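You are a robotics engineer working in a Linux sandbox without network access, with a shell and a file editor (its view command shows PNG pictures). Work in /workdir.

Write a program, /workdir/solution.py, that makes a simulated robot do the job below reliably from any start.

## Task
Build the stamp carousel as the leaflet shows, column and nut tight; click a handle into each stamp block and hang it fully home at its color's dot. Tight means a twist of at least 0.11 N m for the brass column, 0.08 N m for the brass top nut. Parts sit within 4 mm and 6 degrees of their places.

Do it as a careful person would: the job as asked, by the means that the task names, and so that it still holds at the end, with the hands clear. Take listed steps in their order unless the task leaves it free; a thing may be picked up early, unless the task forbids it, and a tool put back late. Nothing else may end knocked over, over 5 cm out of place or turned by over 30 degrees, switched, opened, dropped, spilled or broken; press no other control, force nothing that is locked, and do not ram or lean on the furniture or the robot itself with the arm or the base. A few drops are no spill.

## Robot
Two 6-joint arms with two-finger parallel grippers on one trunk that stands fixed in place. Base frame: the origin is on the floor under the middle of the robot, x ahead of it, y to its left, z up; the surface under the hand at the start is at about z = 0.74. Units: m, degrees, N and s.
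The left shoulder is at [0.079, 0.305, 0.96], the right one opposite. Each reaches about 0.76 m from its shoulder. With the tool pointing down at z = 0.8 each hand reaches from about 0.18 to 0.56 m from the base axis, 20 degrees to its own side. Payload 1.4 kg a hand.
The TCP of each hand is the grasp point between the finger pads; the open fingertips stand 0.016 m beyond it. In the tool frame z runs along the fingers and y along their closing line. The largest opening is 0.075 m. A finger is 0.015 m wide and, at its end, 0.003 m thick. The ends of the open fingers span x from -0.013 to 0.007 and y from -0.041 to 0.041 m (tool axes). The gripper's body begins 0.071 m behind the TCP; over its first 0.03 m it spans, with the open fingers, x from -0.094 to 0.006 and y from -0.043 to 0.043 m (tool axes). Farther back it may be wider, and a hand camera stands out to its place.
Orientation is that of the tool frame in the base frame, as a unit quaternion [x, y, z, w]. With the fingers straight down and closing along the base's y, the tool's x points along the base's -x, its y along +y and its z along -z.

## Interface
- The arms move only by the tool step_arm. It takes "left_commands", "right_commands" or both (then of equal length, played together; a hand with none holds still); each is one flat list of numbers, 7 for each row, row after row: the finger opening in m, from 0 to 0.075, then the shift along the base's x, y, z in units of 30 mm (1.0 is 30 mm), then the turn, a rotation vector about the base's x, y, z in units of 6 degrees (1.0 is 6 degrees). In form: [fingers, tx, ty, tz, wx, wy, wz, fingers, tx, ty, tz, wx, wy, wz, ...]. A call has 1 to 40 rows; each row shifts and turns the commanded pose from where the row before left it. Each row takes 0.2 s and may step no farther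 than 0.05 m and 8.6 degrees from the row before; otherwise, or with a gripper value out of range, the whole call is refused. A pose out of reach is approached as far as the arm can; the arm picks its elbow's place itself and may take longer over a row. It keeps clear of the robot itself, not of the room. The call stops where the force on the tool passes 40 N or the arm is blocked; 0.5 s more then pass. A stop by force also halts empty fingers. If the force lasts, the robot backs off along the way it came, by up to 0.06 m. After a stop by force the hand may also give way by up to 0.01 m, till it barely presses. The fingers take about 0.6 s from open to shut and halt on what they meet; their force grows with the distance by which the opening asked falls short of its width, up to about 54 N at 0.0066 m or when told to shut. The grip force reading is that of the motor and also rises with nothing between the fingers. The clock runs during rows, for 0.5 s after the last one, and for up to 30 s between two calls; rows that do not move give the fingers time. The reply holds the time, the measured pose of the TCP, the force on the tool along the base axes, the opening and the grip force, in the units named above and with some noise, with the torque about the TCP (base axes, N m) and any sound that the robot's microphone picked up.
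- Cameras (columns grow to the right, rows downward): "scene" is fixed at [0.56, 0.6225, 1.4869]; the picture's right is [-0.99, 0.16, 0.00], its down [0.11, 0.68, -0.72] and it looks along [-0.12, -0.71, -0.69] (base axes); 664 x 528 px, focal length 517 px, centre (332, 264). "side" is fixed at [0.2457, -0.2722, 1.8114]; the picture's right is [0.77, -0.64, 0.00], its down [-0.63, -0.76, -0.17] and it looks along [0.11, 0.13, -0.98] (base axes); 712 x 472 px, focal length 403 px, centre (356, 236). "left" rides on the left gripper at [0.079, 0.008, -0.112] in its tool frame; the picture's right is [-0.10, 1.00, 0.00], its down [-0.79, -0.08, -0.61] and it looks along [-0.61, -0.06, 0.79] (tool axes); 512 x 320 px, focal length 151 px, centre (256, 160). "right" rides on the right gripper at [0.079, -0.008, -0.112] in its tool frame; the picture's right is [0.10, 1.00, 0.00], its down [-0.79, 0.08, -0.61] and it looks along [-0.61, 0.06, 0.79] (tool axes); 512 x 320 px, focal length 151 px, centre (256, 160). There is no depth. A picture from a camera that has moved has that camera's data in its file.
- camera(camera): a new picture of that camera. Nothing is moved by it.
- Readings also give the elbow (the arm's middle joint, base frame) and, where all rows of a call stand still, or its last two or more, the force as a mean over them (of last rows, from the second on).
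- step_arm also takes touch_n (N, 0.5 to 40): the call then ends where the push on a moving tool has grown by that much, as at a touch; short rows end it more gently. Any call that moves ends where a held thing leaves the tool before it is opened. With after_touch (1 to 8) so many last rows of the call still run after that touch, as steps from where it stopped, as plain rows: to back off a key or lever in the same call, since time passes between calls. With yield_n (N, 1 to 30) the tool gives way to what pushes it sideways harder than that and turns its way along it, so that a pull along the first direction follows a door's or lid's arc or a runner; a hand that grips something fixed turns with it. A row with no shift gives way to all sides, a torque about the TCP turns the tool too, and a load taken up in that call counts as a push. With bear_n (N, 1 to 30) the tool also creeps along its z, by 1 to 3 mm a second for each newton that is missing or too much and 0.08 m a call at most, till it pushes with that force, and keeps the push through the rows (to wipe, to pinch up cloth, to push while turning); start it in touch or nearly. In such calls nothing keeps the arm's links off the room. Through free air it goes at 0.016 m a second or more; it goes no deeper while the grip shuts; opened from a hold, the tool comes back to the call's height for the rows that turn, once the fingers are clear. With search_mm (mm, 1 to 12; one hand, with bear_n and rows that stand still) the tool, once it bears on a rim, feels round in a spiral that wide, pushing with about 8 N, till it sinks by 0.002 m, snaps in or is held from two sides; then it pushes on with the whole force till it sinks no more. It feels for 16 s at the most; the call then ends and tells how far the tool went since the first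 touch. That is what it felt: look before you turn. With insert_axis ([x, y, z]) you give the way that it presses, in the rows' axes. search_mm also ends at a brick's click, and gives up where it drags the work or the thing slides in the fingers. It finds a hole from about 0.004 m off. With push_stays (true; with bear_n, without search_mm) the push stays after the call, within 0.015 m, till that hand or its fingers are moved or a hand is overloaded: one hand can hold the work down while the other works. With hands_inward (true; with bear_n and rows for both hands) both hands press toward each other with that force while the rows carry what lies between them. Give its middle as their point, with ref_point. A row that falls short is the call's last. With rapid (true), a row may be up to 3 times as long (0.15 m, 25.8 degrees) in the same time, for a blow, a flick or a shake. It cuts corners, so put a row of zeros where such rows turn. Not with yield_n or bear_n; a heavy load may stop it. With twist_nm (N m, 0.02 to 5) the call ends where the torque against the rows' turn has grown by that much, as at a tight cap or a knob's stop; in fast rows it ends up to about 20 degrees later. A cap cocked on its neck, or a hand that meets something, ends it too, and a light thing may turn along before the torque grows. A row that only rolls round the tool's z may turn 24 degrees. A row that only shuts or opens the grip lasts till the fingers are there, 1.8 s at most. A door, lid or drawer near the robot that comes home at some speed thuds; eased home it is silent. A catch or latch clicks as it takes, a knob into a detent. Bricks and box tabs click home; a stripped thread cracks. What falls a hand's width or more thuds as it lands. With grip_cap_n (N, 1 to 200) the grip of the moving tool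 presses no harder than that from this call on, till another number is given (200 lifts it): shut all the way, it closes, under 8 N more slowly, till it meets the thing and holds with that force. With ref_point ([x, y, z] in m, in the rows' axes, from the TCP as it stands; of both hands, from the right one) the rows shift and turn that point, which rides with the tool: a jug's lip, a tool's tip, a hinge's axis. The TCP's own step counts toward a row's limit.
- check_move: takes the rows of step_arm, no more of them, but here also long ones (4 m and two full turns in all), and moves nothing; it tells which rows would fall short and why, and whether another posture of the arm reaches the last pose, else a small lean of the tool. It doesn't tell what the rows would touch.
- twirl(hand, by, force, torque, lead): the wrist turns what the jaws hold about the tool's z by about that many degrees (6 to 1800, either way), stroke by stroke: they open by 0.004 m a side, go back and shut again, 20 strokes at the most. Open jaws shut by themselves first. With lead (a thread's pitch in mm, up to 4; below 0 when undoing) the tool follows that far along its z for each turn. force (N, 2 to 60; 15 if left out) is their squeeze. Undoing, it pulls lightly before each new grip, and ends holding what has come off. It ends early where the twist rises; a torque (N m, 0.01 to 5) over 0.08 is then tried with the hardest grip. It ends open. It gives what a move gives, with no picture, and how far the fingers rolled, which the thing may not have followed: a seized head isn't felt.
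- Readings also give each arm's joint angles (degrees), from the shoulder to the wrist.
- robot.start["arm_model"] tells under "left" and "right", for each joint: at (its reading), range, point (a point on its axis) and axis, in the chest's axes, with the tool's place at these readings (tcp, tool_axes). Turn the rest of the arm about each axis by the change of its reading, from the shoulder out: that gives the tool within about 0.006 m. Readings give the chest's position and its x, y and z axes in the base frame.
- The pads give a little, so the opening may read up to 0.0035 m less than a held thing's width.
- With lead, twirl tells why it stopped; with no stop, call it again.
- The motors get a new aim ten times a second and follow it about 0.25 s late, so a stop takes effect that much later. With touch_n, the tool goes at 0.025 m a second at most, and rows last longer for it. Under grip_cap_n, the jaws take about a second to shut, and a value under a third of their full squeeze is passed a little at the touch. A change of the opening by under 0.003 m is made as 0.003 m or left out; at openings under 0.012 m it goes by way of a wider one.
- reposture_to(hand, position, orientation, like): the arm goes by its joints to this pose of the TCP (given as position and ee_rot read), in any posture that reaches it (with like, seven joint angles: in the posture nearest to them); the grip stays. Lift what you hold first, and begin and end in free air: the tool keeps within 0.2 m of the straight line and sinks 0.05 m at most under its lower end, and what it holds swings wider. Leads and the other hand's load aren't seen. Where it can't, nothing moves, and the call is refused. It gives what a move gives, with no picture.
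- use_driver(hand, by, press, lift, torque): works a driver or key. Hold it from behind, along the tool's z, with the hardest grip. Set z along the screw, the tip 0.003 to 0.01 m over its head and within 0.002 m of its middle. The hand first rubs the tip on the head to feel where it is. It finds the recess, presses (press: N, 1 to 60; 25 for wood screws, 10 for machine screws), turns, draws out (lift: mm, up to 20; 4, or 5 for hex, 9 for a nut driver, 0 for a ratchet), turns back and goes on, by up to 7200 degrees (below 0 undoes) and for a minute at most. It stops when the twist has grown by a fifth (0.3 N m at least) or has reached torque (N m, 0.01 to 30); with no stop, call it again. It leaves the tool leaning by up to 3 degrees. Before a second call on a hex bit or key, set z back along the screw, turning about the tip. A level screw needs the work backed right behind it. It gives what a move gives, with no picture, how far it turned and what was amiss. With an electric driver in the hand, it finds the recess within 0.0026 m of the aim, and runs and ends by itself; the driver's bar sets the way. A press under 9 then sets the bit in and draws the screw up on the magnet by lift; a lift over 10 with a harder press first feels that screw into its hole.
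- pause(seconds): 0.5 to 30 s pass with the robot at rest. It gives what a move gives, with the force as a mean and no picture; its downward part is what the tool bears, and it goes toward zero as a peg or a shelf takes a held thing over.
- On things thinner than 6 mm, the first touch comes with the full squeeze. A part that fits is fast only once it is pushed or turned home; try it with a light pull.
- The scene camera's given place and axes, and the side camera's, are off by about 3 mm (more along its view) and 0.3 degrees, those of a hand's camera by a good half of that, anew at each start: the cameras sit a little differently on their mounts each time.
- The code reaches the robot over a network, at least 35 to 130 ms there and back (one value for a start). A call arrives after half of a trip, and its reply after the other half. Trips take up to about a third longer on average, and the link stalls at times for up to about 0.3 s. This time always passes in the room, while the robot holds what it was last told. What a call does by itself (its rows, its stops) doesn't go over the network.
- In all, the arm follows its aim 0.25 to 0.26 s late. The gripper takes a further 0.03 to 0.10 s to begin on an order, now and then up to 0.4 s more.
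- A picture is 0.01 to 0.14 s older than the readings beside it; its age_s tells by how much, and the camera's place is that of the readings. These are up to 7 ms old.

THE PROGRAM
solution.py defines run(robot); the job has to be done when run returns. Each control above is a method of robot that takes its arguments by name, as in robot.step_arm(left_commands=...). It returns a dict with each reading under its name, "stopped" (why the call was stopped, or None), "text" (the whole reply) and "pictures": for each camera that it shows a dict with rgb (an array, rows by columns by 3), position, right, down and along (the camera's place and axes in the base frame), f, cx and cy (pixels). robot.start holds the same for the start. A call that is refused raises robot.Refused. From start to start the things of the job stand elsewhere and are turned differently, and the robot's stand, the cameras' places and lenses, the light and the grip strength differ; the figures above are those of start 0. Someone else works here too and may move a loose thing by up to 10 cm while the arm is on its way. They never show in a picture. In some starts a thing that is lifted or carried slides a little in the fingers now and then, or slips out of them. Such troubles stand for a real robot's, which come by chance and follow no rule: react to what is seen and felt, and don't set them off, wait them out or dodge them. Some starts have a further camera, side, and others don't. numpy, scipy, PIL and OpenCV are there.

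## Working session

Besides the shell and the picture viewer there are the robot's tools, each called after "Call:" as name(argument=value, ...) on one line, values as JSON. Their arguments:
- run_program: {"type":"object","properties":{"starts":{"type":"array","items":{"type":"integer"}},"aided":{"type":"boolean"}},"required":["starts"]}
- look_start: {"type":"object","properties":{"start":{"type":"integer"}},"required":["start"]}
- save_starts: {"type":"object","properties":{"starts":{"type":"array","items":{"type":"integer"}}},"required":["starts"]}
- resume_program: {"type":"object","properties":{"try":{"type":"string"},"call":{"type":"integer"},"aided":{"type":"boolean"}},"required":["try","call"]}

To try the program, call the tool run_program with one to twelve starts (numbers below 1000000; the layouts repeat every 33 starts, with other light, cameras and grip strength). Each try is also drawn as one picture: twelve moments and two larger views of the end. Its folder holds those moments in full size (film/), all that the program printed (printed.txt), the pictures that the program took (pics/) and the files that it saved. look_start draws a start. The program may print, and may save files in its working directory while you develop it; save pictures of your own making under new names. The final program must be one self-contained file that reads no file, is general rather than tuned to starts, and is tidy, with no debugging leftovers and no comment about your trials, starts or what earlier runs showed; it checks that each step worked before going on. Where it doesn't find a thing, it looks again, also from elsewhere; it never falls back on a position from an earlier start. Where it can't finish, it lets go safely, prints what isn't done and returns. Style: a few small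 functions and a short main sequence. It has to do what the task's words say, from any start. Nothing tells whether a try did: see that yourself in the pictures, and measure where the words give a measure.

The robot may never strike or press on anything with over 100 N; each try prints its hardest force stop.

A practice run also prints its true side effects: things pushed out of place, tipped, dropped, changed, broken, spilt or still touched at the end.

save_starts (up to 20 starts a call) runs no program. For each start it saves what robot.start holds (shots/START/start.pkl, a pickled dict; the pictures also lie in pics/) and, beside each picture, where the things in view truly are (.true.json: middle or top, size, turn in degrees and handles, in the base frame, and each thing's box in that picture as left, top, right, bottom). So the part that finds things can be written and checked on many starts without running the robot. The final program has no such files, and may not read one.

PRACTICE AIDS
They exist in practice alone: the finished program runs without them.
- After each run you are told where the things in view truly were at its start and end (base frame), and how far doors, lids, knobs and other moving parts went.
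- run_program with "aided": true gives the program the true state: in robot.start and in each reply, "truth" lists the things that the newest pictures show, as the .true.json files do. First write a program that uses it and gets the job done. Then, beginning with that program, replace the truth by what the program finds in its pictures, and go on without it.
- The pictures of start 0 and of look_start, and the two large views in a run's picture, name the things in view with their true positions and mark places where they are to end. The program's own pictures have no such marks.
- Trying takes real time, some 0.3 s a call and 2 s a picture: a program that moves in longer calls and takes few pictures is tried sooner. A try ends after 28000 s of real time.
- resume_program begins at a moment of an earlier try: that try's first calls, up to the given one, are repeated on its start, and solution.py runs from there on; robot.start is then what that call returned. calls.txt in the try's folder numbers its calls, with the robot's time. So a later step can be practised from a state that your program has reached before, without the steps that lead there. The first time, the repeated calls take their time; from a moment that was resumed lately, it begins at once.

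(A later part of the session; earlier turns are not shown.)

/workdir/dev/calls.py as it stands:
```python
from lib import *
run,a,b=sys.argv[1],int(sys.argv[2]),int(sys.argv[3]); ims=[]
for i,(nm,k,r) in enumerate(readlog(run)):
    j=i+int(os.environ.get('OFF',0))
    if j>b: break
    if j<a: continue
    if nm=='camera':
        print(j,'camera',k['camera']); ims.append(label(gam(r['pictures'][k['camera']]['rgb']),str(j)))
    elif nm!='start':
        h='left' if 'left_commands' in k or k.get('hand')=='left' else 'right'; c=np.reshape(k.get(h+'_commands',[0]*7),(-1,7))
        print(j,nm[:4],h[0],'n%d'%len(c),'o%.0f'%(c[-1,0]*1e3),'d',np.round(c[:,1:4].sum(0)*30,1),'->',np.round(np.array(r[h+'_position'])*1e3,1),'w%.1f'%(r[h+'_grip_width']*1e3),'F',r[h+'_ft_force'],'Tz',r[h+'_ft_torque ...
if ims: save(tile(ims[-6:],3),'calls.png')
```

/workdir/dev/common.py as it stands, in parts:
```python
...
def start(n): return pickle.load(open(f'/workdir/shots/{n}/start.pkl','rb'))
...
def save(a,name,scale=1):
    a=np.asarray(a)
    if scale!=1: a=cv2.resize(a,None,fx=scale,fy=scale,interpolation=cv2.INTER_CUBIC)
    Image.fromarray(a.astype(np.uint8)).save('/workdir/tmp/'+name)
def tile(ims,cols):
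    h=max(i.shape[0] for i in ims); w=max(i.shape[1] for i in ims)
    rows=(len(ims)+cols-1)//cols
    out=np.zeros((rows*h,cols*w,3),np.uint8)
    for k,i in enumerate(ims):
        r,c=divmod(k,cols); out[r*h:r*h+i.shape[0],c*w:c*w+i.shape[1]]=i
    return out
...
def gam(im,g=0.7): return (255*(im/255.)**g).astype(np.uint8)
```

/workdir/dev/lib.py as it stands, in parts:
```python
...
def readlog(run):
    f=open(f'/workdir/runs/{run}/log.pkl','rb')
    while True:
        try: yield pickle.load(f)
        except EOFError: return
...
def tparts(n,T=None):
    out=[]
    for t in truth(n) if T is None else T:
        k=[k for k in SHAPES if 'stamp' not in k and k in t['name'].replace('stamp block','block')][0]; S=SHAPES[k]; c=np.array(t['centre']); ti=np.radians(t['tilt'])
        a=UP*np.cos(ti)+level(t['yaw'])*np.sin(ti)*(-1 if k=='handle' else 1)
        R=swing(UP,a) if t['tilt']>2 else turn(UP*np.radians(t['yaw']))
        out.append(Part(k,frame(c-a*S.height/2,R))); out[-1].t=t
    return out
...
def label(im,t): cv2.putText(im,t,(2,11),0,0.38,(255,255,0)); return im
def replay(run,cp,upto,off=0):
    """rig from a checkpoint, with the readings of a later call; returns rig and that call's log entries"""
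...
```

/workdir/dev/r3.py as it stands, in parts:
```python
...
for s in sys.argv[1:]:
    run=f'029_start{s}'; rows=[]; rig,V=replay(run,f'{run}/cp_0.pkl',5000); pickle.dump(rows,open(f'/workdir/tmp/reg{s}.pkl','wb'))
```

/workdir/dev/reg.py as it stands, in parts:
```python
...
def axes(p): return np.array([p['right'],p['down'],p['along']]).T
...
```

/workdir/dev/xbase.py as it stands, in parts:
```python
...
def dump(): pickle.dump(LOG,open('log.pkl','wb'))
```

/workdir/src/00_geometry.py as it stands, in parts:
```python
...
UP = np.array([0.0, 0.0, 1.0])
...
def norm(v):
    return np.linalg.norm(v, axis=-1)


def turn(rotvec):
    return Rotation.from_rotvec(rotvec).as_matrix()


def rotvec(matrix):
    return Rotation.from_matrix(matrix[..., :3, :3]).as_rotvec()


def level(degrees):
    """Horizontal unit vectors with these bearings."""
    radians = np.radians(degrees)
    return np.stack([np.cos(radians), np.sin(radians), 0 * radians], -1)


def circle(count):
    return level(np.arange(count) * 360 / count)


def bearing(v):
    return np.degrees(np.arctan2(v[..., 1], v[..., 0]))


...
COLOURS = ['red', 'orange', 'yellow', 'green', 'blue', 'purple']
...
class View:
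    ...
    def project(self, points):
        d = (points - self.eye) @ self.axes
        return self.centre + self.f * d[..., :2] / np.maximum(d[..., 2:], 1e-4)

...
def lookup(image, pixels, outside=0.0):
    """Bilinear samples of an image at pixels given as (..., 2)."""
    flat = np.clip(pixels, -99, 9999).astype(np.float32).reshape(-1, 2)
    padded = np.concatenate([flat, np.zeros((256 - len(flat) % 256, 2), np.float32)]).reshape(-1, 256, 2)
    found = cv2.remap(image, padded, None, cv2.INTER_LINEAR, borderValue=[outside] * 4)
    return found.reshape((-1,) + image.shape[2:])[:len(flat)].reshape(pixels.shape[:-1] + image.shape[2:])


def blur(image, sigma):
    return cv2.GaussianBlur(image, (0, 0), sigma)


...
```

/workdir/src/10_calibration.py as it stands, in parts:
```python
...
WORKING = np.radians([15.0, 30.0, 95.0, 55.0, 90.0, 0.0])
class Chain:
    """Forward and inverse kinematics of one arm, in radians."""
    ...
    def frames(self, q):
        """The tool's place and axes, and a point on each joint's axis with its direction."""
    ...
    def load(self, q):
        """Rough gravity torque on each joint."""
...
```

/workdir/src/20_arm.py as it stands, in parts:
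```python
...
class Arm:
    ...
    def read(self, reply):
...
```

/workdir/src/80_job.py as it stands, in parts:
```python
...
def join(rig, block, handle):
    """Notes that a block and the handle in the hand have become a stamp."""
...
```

View /workdir/tmp/n1.png

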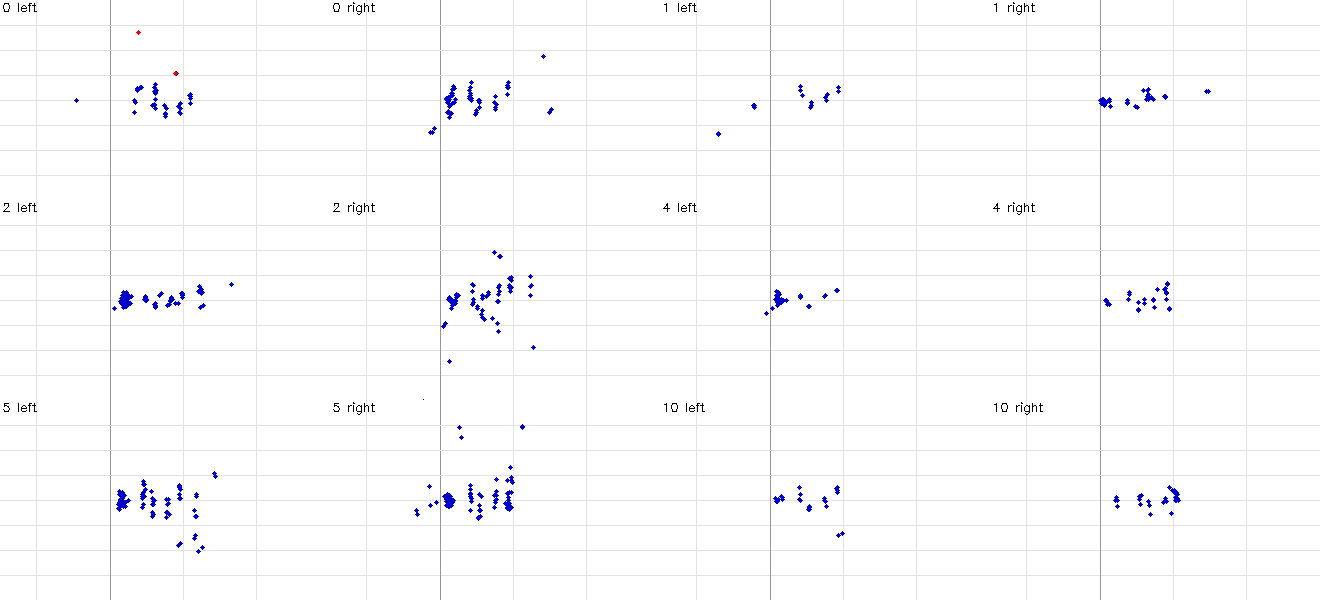

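```bash
cd /workdir/dev; python - <<'EOF'
exec(open('/workdir/dev/lib.py').read())
for s in (0,2,5):
  out=[]
  for i,(nm,k,r) in enumerate(readlog(f'029_start{s}')):
    if 'left_position' in r and nm!='camera': last=r
    if nm=='camera' and k['camera']!='scene':
        h=k['camera']; p=r['pictures'][h]; R=Rotation.from_quat(last[h+'_ee_rot']).as_matrix(); d=(p['position']-np.array(last[h+'_position']))@R
        out.append((i,h[0],np.round(d*1e3,1),p.get('age_s'),np.round(np.array(p['along'])@R,3)))
        if s==0 and i==619: print(last['left_joint angles'],last['left_ft_torque'],last['text'][:150],list(r.keys()),r['text'][:300])
  for h in 'lr':
    o=[x for x in out if x[1]==h]; m=np.median([x[2] for x in o],0); print(s,h,m,[x for x in o if norm(x[2]-m)>0.8 or x[0] in (619,455,51,43) and s==0][:6])
EOF
```

```text
[1.1, 64.2, 0.0, 43.5, 63.9, 91.9, 55.5] [0.01, 0.01, -0.03] time_s: 1118.3
left_position: [0.5795, 0.259, 0.8154]
left_ee_rot: [-0.457, 0.886, -0.021, 0.073]
left_ft_force: [-5.7, -0.2, -0.1]
left_ft_torque: [0 ['stopped', 'text', 'taken', 'truth', 'pictures'] taken
0 l [  79.45    8.1  -112.1 ] [(43, 'l', array([  78.6,    8.3, -112.3]), 0.031, array([-0.609, -0.062,  0.791])), (45, 'l', array([  78.7,    8.4, -112.1]), 0.053, array([-0.609, -0.061,  0.791])), (51, 'l', array([  78.4,    8. , -112.3]), 0.042, array([-0.609, -0.059,  0.791])), (55, 'l', array([  78.5,    8.1, -112.4]), 0.043, array([-0.61 , -0.061,  0.79 ])), (58, 'l', array([  78.4,    8.2, -112.5]), 0.041, array([-0.61 , -0.061,  0.79 ])), (402, 'l', array([  78.9,    8.7, -112.2]), 0.034, array([-0.61 , -0.061,  0.79 ]))]
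0 r [  79.05   -7.2  -112.1 ] [(54, 'r', array([  78.9,   -7.6, -111.4]), 0.05, array([-0.609,  0.06 ,  0.791])), (142, 'r', array([  77.9,   -8.4, -112. ]), 0.023, array([-0.608,  0.059,  0.791])), (177, 'r', array([  78.2,   -7.6, -112.3]), 0.054, array([-0.609,  0.058,  0.791])), (257, 'r', array([  79.7,   -7.7, -112.1]), 0.048, array([-0.609,  0.059,  0.791])), (325, 'r', array([  78.1,   -7.9, -112.1]), 0.046, array([-0.609,  0.057,  0.791])), (328, 'r', array([  79.5,   -8.3, -112.2]), 0.04, array([-0.607,  0.06 ,  0.793]))]
2 l [  79.     7.3 -111.8] [(11, 'l', array([  77.9,    6.6, -111.6]), 0.049, array([-0.61 , -0.061,  0.79 ])), (48, 'l', array([  79.5,    6.6, -111.7]), 0.017, array([-0.61, -0.06,  0.79])), (65, 'l', array([  78.4,    7. , -112.3]), 0.045, array([-0.61 , -0.062,  0.79 ])), (86, 'l', array([  78.5,    8.6, -112.8]), 0.022, array([-0.609, -0.06 ,  0.791])), (91, 'l', array([  78.4,    7.8, -112.1]), 0.048, array([-0.609, -0.059,  0.791])), (163, 'l', array([  78.4,    7.8, -112. ]), 0.017, array([-0.609, -0.058,  0.791]))]
2 r [  79.35   -8.25 -112.4 ] [(61, 'r', array([  80.1,   -7.4, -112.2]), 0.034, array([-0.609,  0.057,  0.791])), (114, 'r', array([  78.5,   -8.2, -112.1]), 0.02, array([-0.61 ,  0.057,  0.791])), (244, 'r', array([  79.8,   -7.4, -112.4]), 0.027, array([-0.609,  0.061,  0.791])), (247, 'r', array([  79.6,   -7.1, -112.4]), 0.016, array([-0.608,  0.06 ,  0.791])), (252, 'r', array([  79.5,   -7. , -112.1]), 0.023, array([-0.608,  0.06 ,  0.791])), (442, 'r', array([  77.9,   -7.9, -112.3]), 0.018, array([-0.609,  0.06 ,  0.791]))]
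5 l [  79.1    7.4 -111.8] [(79, 'l', array([  79.3,    8.2, -111.9]), 0.029, array([-0.61 , -0.061,  0.79 ])), (118, 'l', array([  78.6,    8.2, -111.9]), 0.032, array([-0.608, -0.06 ,  0.792])), (324, 'l', array([  79.9,    7.6, -111.7]), 0.03, array([-0.611, -0.059,  0.789])), (548, 'l', array([  78.5,    8. , -111.8]), 0.035, array([-0.609, -0.057,  0.791])), (634, 'l', array([  79.3,    6.6, -111.5]), 0.03, array([-0.609, -0.059,  0.791])), (837, 'l', array([  78.2,    7.5, -111.7]), 0.044, array([-0.608, -0.058,  0.792]))]
5 r [  79.4   -8.2 -112.4] [(20, 'r', array([  79.8,   -7.5, -112.1]), 0.047, array([-0.611,  0.06 ,  0.79 ])), (46, 'r', array([  79.9,   -7.6, -112.9]), 0.037, array([-0.61,  0.06,  0.79])), (80, 'r', array([  78.5,   -8.3, -112.3]), 0.038, array([-0.608,  0.061,  0.791])), (83, 'r', array([  78.4,   -8.3, -112.2]), 0.042, array([-0.608,  0.061,  0.791])), (337, 'r', array([  79.5,   -6.8, -112.6]), 0.021, array([-0.61 ,  0.058,  0.791])), (449, 'r', array([  79.5,   -7. , -112.1]), 0.027, array([-0.611,  0.059,  0.79 ]))]
```

```bash
cd /workdir/dev; cat > r5.py <<'EOF'
from lib import *
st=start(0); chains={n:Chain(st['arm_model'][n],np.array(st['chest position'])) for n in ('left','right')}
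def design(r,fam):
    ch=chains[r['arm']]; q=r['q']; p,R,pts,axes=ch.frames(q+r.get('b',0)); eye=p+R@r['m']
    Jq=np.r_[np.cross(axes,eye-pts).T,axes.T]
    cols=[Jq,Jq*r['load'],np.kron(np.eye(2),R),np.eye(6,3)]; sd=[[.05]*6,[.001,.002,.002,.02,.02,.01],[.002]*3+[.004]*3,[.02]*3]
    for f,j in fam:
        g={'gain':q-WORKING,'quad':(q-WORKING)**2,'side':r['side'],'sgn':np.tanh(r['load']/0.1),'load2':r['load']**2,'sin2':np.sin(2*q),'cos2':np.cos(2*q)}[f]
        cols.append((Jq*g)[:,j]); sd.append([.05]*len(j))
    d=np.r_[r['eye']+r['deye']-eye,rotvec(turn(r['rot'])@r['R0']@R.T)]
    return np.hstack(cols),np.concatenate(sd),d
W=np.r_[[1/.001]*3,[1/.004]*3]
def solve(rows,fam):
    for r in rows:
        p,R=chains[r['arm']].frames(r['q'])[:2]; r['m']=R.T@(r['eye']-p); r['R0']=R; r['b']=np.zeros(6)
    for it in range(2):
        D=[design(r,fam) for r in rows]; A=np.vstack([d[0]*W[:,None] for d in D]); sd=D[0][1]
        y=np.concatenate([(d[2]+d[0][:,:6]@r['b'])*W for d,r in zip(D,rows)])
        x=np.linalg.solve(A.T@A+np.diag(sd**-2.),A.T@y)
        for r in rows: r['b']=x[:6]
    return (y-A@x).reshape(-1,6),x
A6=list(range(6))
if __name__=='__main__':
  data={(s,a):[x for x in pickle.load(open(f'/workdir/tmp/reg{s}.pkl','rb')) if x['arm']==a and not(x['held'] and x['held'].kind in('foot','column'))] for s in (0,2,5) for a in ('left','right')}
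  print([len(v) for v in data.values()])
  for fam in [[]]+[[(f,A6)] for f in ('gain','quad','side','sgn','load2')]+[[('gain',[j])] for j in range(6)]+[[('gain',A6),('quad',A6)]]:
    print(str(fam)[:40].ljust(40),*['%.2f/%.1f'%(np.sqrt((e**2).mean()),np.abs(e).max()) for e in [solve(v,fam)[0] for v in data.values()]])
  for k,v in data.items(): x=solve(v,[('gain',A6)])[1]; print(k,np.degrees(x[:6]).round(1),np.degrees(x[6:12]).round(2),(x[18:21]*1e3).round(0),(x[21:]*100).round(1))
EOF
python r5.py
```

```text
[40, 66, 98, 72, 88, 86]
[]                                       1.57/10.1 0.70/2.0 0.41/1.6 0.49/1.8 0.41/1.2 0.60/3.3
[('gain', [0, 1, 2, 3, 4, 5])]           1.45/9.5 0.67/2.0 0.39/1.6 0.49/1.9 0.39/1.3 0.60/3.3
[('quad', [0, 1, 2, 3, 4, 5])]           1.47/9.0 0.69/2.0 0.40/1.5 0.48/1.9 0.40/1.3 0.60/3.2
[('side', [0, 1, 2, 3, 4, 5])]           1.57/10.1 0.70/2.0 0.41/1.6 0.49/1.8 0.41/1.2 0.61/3.3
[('sgn', [0, 1, 2, 3, 4, 5])]            1.51/9.6 0.70/2.1 0.40/1.6 0.49/1.8 0.40/1.3 0.60/3.3
[('load2', [0, 1, 2, 3, 4, 5])]          1.52/9.6 0.69/2.0 0.41/1.6 0.49/1.9 0.41/1.3 0.60/3.2
[('gain', [0])]                          1.54/10.3 0.69/2.0 0.40/1.6 0.49/1.8 0.41/1.3 0.60/3.3
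[('gain', [1])]                          1.56/10.1 0.69/2.0 0.40/1.6 0.49/1.9 0.41/1.2 0.60/3.3
[('gain', [2])]                          1.47/9.5 0.68/2.0 0.40/1.6 0.49/1.9 0.41/1.3 0.60/3.3
[('gain', [3])]                          1.54/9.7 0.70/2.1 0.41/1.7 0.49/1.9 0.41/1.3 0.60/3.3
[('gain', [4])]                          1.57/10.2 0.70/2.1 0.41/1.6 0.50/1.9 0.41/1.3 0.60/3.3
[('gain', [5])]                          1.57/10.1 0.70/2.1 0.41/1.6 0.49/1.8 0.41/1.3 0.60/3.3
[('gain', [0, 1, 2, 3, 4, 5]), ('quad',  1.37/8.7 0.66/1.9 0.39/1.5 0.47/2.0 0.38/1.2 0.59/3.2
(0, 'left') [-0.2  1.3 -1.7  7.9 -0.9  1.3] [ 0.   -0.08  0.1  -0.    0.93  0.01] [24. -1. -6.] [-0.3  0.7 -1.5  0.1  0.3  0.1]
(0, 'right') [ 0.6 -1.6  0.3  0.4  2.3 -2.7] [ 0.    0.12 -0.05  0.69 -0.39  0.03] [ 1. -3. -1.] [ 0.2 -0.2  0.5  0.4 -1.   0. ]
(2, 'left') [-0.2 -0.6  0.9  2.2 -1.3 -0.7] [ 0.    0.01 -0.03  0.37  0.47 -0.01] [13.  3. -2.] [-0.1  0.3 -0.2 -0.  -0.7 -0. ]
(2, 'right') [ 0.2 -0.6  0.4  1.1  2.  -4.3] [0.   0.03 0.03 0.47 0.69 0.13] [ 5.  6. -0.] [ 0.   0.3 -0.   0.3 -0.5  0. ]
(5, 'left') [ 0.9 -0.8  1.3  1.1  3.4 -3.6] [ 0.    0.03 -0.08  0.38 -0.38  0.17] [ 8. -7. -1.] [ 0.2  0.2 -0.2 -0.  -1.1 -0.1]
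(5, 'right') [ 0.2 -0.9  0.7 -0.6  0.7  3.5] [0.   0.07 0.03 0.48 0.11 0.08] [ 2. -3.  2.] [ 0.1  0.2  0.   0.1 -0.3 -0.1]
```

```bash
cd /workdir/dev; python - <<'EOF'
exec(open('/workdir/dev/r5.py').read().split("if __name__")[0])
rows=[x for x in pickle.load(open('/workdir/tmp/reg0.pkl','rb')) if x['arm']=='left']
good=[r for r in rows if r['q'][2]>np.radians(65)]
e,x=solve(good,[]); print(np.sqrt((e**2).mean()),np.degrees(x[:6]).round(1),np.degrees(x[6:12]).round(2),x[18:21]*1e3)
for r in sorted(rows,key=lambda r:r['q'][2])[:12]:
    p,R=chains['left'].frames(r['q'])[:2]; r['m']=R.T@(r['eye']-p); r['R0']=R; r['b']=x[:6]
    A,_,d=design(r,[]); res=d+A[:,:6]@x[:6]-A@x
    print(np.degrees(r['q']).round(0),r['ok'],(res[:3]*1e3).round(1),np.degrees(res[3:]).round(1),'as joints',np.degrees(np.linalg.lstsq(np.r_[A[:,:6]*W[:,None],np.eye(6)*50],np.r_[res*W,np.zeros(6)],rcond=None)[0]).round(1),r['side'].round(0)[1:4],r['load'][1:4].round(1))
EOF
```

```text
0.6529323545301583 [-0.2 -0.1 -0.3  6.7 -0.8  1.4] [0.   0.05 0.05 0.28 0.8  0.1 ] [27.16   0.034 -3.631]
[ 28.  72.  33.  49.  81. 100.] False [-15.    5.6  -4.2] [0.4 0.6 0.1] as joints [ 0.2 -2.6  5.4 -1.2 -0.  -0.7] [-1.  0.  0.] [13.8  6.   0.9]
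[ 18.  66.  43.  63.  91. 102.] True [-6.4 -0.1 -0.3] [0.2 0.6 0.3] as joints [ 0.2 -1.1  2.1 -0.1  0.1  0.3] [-1.  0.  0.] [13.   5.5  0.4]
[ 1. 64. 43. 64. 92. 56.] False [-14.3   0.   -7.2] [0.1 2.9 0.3] as joints [ 0.  -1.2  4.6 -0.2  0.1  0. ] [-1.  0.  0.] [12.9  5.4  0.4]
[ 28.  69.  44.  42.  81. 100.] True [-3.9 -1.4 -0.2] [0.4 0.7 0.2] as joints [ 0.3 -0.5  0.9  0.3  0.2  0.4] [-1.  0.  0.] [13.6  5.9  0.9]
[ 48.  51.  44.  68.  87. -23.] True [-1.  -0.4 -2.2] [ 0.2  0.3 -0.1] as joints [ 0.1  0.1  0.4 -0.1 -0.1  0.1] [-1.  0.  0.] [12.   5.6  0.6]
[ 18.  66.  45.  61.  91. 102.] True [-6.2 -0.8 -0.2] [0.2 0.6 0.1] as joints [ 0.3 -1.   1.9 -0.1  0.1  0.3] [-1.  0.  0.] [13.   5.4  0.4]
[ 19.  62.  45.  66.  92. 103.] True [-5.6 -0.9  1.1] [0.2 0.6 0.1] as joints [ 0.3 -0.9  1.5  0.3  0.1  0.3] [-1.  0.  0.] [12.8  5.4  0.4]
[ 27.  63.  48.  44.  81. 100.] True [-2.2 -0.9 -0.2] [0.4 0.7 0.1] as joints [ 0.2 -0.2  0.3  0.6  0.1  0.3] [-1.  0.  0.] [13.3  5.9  0.9]
[ 45.  46.  61.  55.  86. -27.] True [ 0.2 -0.2 -1.9] [0.1 0.  0.1] as joints [-0.   0.2  0.1 -0.2  0.1  0.1] [-1.  0.  0.] [11.7  5.7  0.6]
[ 43.  44.  66.  54.  86. -29.] True [ 0.3 -0.2 -1.2] [ 0.1 -0.1  0.2] as joints [-0.   0.2 -0.  -0.2  0.1  0.1] [-1.  0.  0.] [11.4  5.7  0.6]
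[30. 29. 87. 28. 96.  6.] True [0.2 0.2 0.3] [ 0.1  0.  -0. ] as joints [-0.   0.1 -0.1  0.2  0.1 -0.1] [-1.  0.  0.] [10.   6.1  1.1]
[35. 28. 87. 29. 93. 24.] True [-0.4  0.3 -0.2] [ 0.2  0.1 -0.1] as joints [ 0.   0.1 -0.   0.2  0.1 -0.1] [-1.  0.  0.] [10.   6.   1.1]
```

```bash
cd /workdir/dev; cat > c1.py <<'EOF'
from lib import *
out=[]
for s in sys.argv[1:]:
    run=f'029_start{s}'; rig,V=replay(run,f'{run}/cp_0.pkl',700)
    T={i:r['truth'] for i,(nm,k,r) in enumerate(readlog(run)) if nm=='camera' and i in V}
    for c,v in V.items():
        if v.f>200 or not v.wood.any(): continue
        lit=v.tones[v.wood>0]; lit=np.median(lit[lit[:,2]>=np.median(lit[:,2])],axis=0); tones=blur(v.tones,.6)
        for t in T[c]:
            m=np.array(t['centre'])
            if 'stamp block' not in t['name'] or norm(m-v.eye)>0.28 or m[2]>0.755: continue
            P=np.vstack([m+UP*.0105+circle(8)*.011,m+level(bearing(v.eye-m)+np.linspace(-40,40,6))*.019]); u=v.project(P); ok=lookup(v.clear,u)>.99
            out+=[(t['name'].split()[0],int(s),*x) for x in (lookup(tones,u)-lit)[ok]]
pickle.dump(out,open(f'/workdir/tmp/tones{sys.argv[1]}.pkl','wb'))
EOF
python c1.py 0 5 1 & python c1.py 2 4 10; wait; python - <<'EOF'
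exec(open('/workdir/dev/lib.py').read())
D=pickle.load(open('/workdir/tmp/tones0.pkl','rb'))+pickle.load(open('/workdir/tmp/tones2.pkl','rb'))
for c in COLOURS:
    A=np.array([d[2:] for d in D if d[0]==c]); s=''
    for lo,hi in ((-1.4,-.85),(-.85,-.65),(-.65,-.45),(-.45,-.2),(-.2,.3)):
        B=A[(A[:,2]>lo)&(A[:,2]<=hi)]
        if len(B)>6: p=np.percentile(B,[20,50,80],axis=0); s+=' | %.2f n%d %.2f±%.2f %.2f±%.2f'%(p[1,2],len(B),p[1,0],(p[2,0]-p[0,0])/2,p[1,1],(p[2,1]-p[0,1])/2)
    print(c,s)
EOF
```

```text
red  | -0.92 n85 0.18±0.37 -0.36±0.06 | -0.79 n85 0.45±0.16 -0.32±0.07 | -0.56 n62 0.48±0.18 -0.24±0.04 | -0.29 n177 0.68±0.31 -0.21±0.03 | -0.15 n42 0.45±0.29 -0.17±0.05
orange  | -0.94 n20 0.18±0.09 -0.23±0.06 | -0.73 n70 0.35±0.05 -0.05±0.07 | -0.55 n124 0.25±0.20 0.03±0.12 | -0.35 n104 0.24±0.21 0.05±0.17 | -0.12 n281 0.39±0.03 0.32±0.08
yellow  | -0.97 n35 -0.03±0.19 -0.19±0.23 | -0.72 n113 0.06±0.08 0.03±0.17 | -0.56 n174 0.04±0.07 0.14±0.19 | -0.38 n79 -0.00±0.04 0.02±0.21 | 0.01 n447 0.05±0.01 0.61±0.07
green  | -0.91 n96 -0.53±0.12 -0.01±0.08 | -0.77 n106 -0.50±0.15 0.06±0.04 | -0.56 n66 -0.15±0.21 -0.10±0.12 | -0.29 n175 -0.62±0.25 0.21±0.15 | -0.14 n43 -0.48±0.06 0.16±0.05
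blue  | -0.91 n113 -0.38±0.12 -0.55±0.10 | -0.73 n140 -0.49±0.17 -0.60±0.14 | -0.57 n81 -0.40±0.20 -0.55±0.19 | -0.29 n174 -0.45±0.16 -0.57±0.12 | -0.11 n80 -0.37±0.05 -0.49±0.05
purple  | -0.92 n25 0.09±0.09 -0.57±0.12 | -0.78 n64 0.14±0.03 -0.53±0.08 | -0.52 n72 0.06±0.11 -0.33±0.22 | -0.25 n110 0.18±0.12 -0.66±0.27 | -0.16 n117 0.19±0.04 -0.67±0.05
```

```bash
cd /workdir; for s in 0 2 5; do grep -h "hanging\| down r" runs/029_start$s/notes.txt | awk '/down r/{printf "%s %s %s %s %s F%s%s%s |",$4,$5,$6,$7,$8,$(NF-8),$(NF-7),$(NF-6); next}{print}' | cut -c1-130; done; for s in 0 2 4 5 10; do echo -n "$s pecks: "; awk '/ seat /{if(n)printf "%d ",n; n=0; printf "%s:",$5} /peck/{n++} END{print n}' runs/029_start$s/notes.txt; done; grep -h " test " runs/029_start{0,2,5}/notes.txt | awk '{for(i=1;i<=NF;i++) if($i=="Tz") printf "%s ",$(i+1)}'; echo; grep -h "=====" runs/029_start2/notes.txt | awk '{printf "%s ",$NF}'
```

```text
r 55.8 z 3.0 l F[1.7,2.7,0.9] |   hanging orange 0.78 [0.6 2.2 0.1] r 57.2
r 54.6 z 3.7 r F[-2.3,2.8,1.3] |   hanging red 0.55 [-0.6 2.6 -0.1] r 57.2
r 53.2 z 1.8 l F[-2.1,2.2,-0.1] |   hanging orange 0.82 [-0.6 0.8 0.1] r 56.0
r 47.5 z 2.8 l F[-1.6,-0.8,0.6] |   hanging red 0.71 [-0.4 1.2 0.0] r 55.2
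r 52.6 z 0.3 l F[-0.1,-4.4,0.8] |   hanging purple 0.84 [-0.9 0.1 0.0] r 55.3
r 51.0 z 1.2 l F[2.8,-3.0,1.2] |   hanging blue 0.88 [-0.4 0.4 0.0] r 54.4
r 52.8 z 2.9 l F[2.9,-0.1,1.6] |   hanging green 0.86 [0.7 0.2 -0.0] r 55.7
r 51.8 z 2.8 l F[-2.9,1.4,1.9] |   hanging orange 0.85 [-0.7 0.1 0.1] r 55.7
r 52.7 z 3.4 l F[-2.5,-1.6,1.5] |   hanging red 0.85 [0.4 -1.1 0.0] r 55.3
r 53.5 z 1.5 l F[1.0,-3.0,0.9] |   hanging purple 0.92 [0.5 -0.0 0.0] r 55.1
r 51.6 z 0.7 l F[2.4,-1.6,0.2] |   hanging blue 0.87 [-0.3 -0.1 0.0] r 54.8
0 pecks: foot:2 column:1 wheel:11 orange:1 red:4
2 pecks: foot:3 column:1 wheel:13 orange:1 red:1 purple:1 blue:1 green:2
4 pecks: foot:9 column:1 wheel:14 wheel:14 wheel:14 wheel:14
5 pecks: foot:2 column:1 wheel:14 wheel:14 wheel:14 orange:3 red:2 purple:6 blue:8
10 pecks: foot:5 column:0
0.04 0.05 0.05 0.01 0.03 0.0 0.43 0.02 0.0 -0.02 0.03 -0.04 0.01 0.02 0.04 0.05 0.33 0.03 0.02 0.04 0.02 0.06 0.06 0.24 -0.01 0.04 0.07 0.04 0.05 0.04 0.02 0.08 0.03 0.01 0.57 0.07 0.0 0.02 0.09 0.02 0.08 0.19 0.48 0.05 0.02 0.03 0.02 -0.03 0.01 0.03 0.01 0.02 0.01 0.38 
0.0 41.5 153.3 411.7 459.4 824.5 890.6 926.4 995.5 1038.2 1107.9 1144.4 1327.0 1356.2 1443.3 1488.5 
```

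```bash
cd /workdir; grep -n "left the tool" -B5 runs/029_start5/notes.txt | cut -c1-170; c=$(grep "left the tool" -A1 runs/029_start5/notes.txt | grep -o "^#[0-9]*" | tr -d '#'); cd dev; python calls.py 029_start5 $((c-8)) $c | cut -c1-150
```

```text
316-  #848 t=1346 route handle cost 2.9 R s11 tilt-90 at[-8.0 8.0] o32 c1.2 | L s47 tilt0 at[-4.0 5.0] o41 c1.1 (0.2s)
317-  #848 t=1346 route handle cost 30.0  (0.4s)
318-#848 t=1346 put R
319-  #850 meas handle sc 0.05 d[0.0 0.0 0.0] r0.0 in hand [-5.1 0.0 11.1] a[-1.  0. -0.] true-[-0.1 -0.7 -0.5] tilt 89.9/89 FAILED
320-TROUBLE the handle is not where it should be
321:TROUBLE the right arm stopped: stopped in row 1 (right hand): the held thing left the tool; the commanded pose is now the measured one
845 step r n8 o0 d [-166.4    8.4    2.2] -> [327.6 -40.5 900.3] w14.4 F [0.6, 0.8, -0.8] Tz -0.01 t1342 
846 camera right
847 step r n16 o0 d [-106.1 -305.9   47.5] -> [ 220.3 -348.6  950.9] w14.4 F [-0.4, 0.6, -0.1] Tz -0.02 t1346 
848 camera scene
849 step r n15 o0 d [ 135.6  297.3 -148.9] -> [353.5 -51.9 804.8] w14.2 F [-0.6, -0.9, 0.4] Tz 0.0 t1353 
850 camera right
851 step r n6 o0 d [ 1.   0.6 49.3] -> [352.9 -50.8 805.4] w0.0 F [0.4, 0.1, 0.2] Tz -0.01 t1354 stopped in row 1 (right hand): the held thing left th
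852 step r n1 o32 d [0. 0. 0.] -> [353.2 -51.2 805.2] w32.0 F [-0.4, 0.2, -0.4] Tz -0.03 t1355 
853 step r n7 o32 d [ 1.2  1.6 55.9] -> [352.2 -52.1 853.3] w32.0 F [-0.4, -0.1, -0.5] Tz 0.0 t1357 
```

```bash
cd /workdir/dev; python - <<'EOF'
exec(open('/workdir/dev/lib.py').read())
ims=[]
for run,calls in (('029_start0',(334,399,542)),('029_start5',(827,841,846,850,983))):
    for i,(nm,k,r) in enumerate(readlog(run)):
        if i in calls and nm=='camera':
            im=gam(r['pictures'][k['camera']]['rgb'],0.6); ims.append(label(cv2.resize(im[95:215,215:315],None,fx=2.8,fy=2.8,interpolation=cv2.INTER_CUBIC),f'{run[4:]} {i}'))
        if i>max(calls): break
save(tile(ims,4),'n1.png')
for run in ('029_start0','029_start2','029_start5'):
    w=[(i,r['right_grip_width']) for i,(nm,k,r) in enumerate(readlog(run)) if nm=='step_arm']
    print(run,' '.join(f'{i}:{x*1e3:.1f}' if (j==0 or not 0.013<w[j-1][1]<0.0155) else f'{x*1e3:.1f}' for j,(i,x) in enumerate(w) if 0.013<x<0.0155 and (j==0 or abs(x-w[j-1][1])>0.00015)))
EOF
```

```text
029_start0 332:14.6 365:14.6 397:14.4 540:14.4
029_start2 448:14.4 578:14.7 640:14.4 703:14.4
029_start5 628:14.6 14.8 14.6 667:14.6 825:14.4 14.2 882:14.6 981:14.2 1087:14.4
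```

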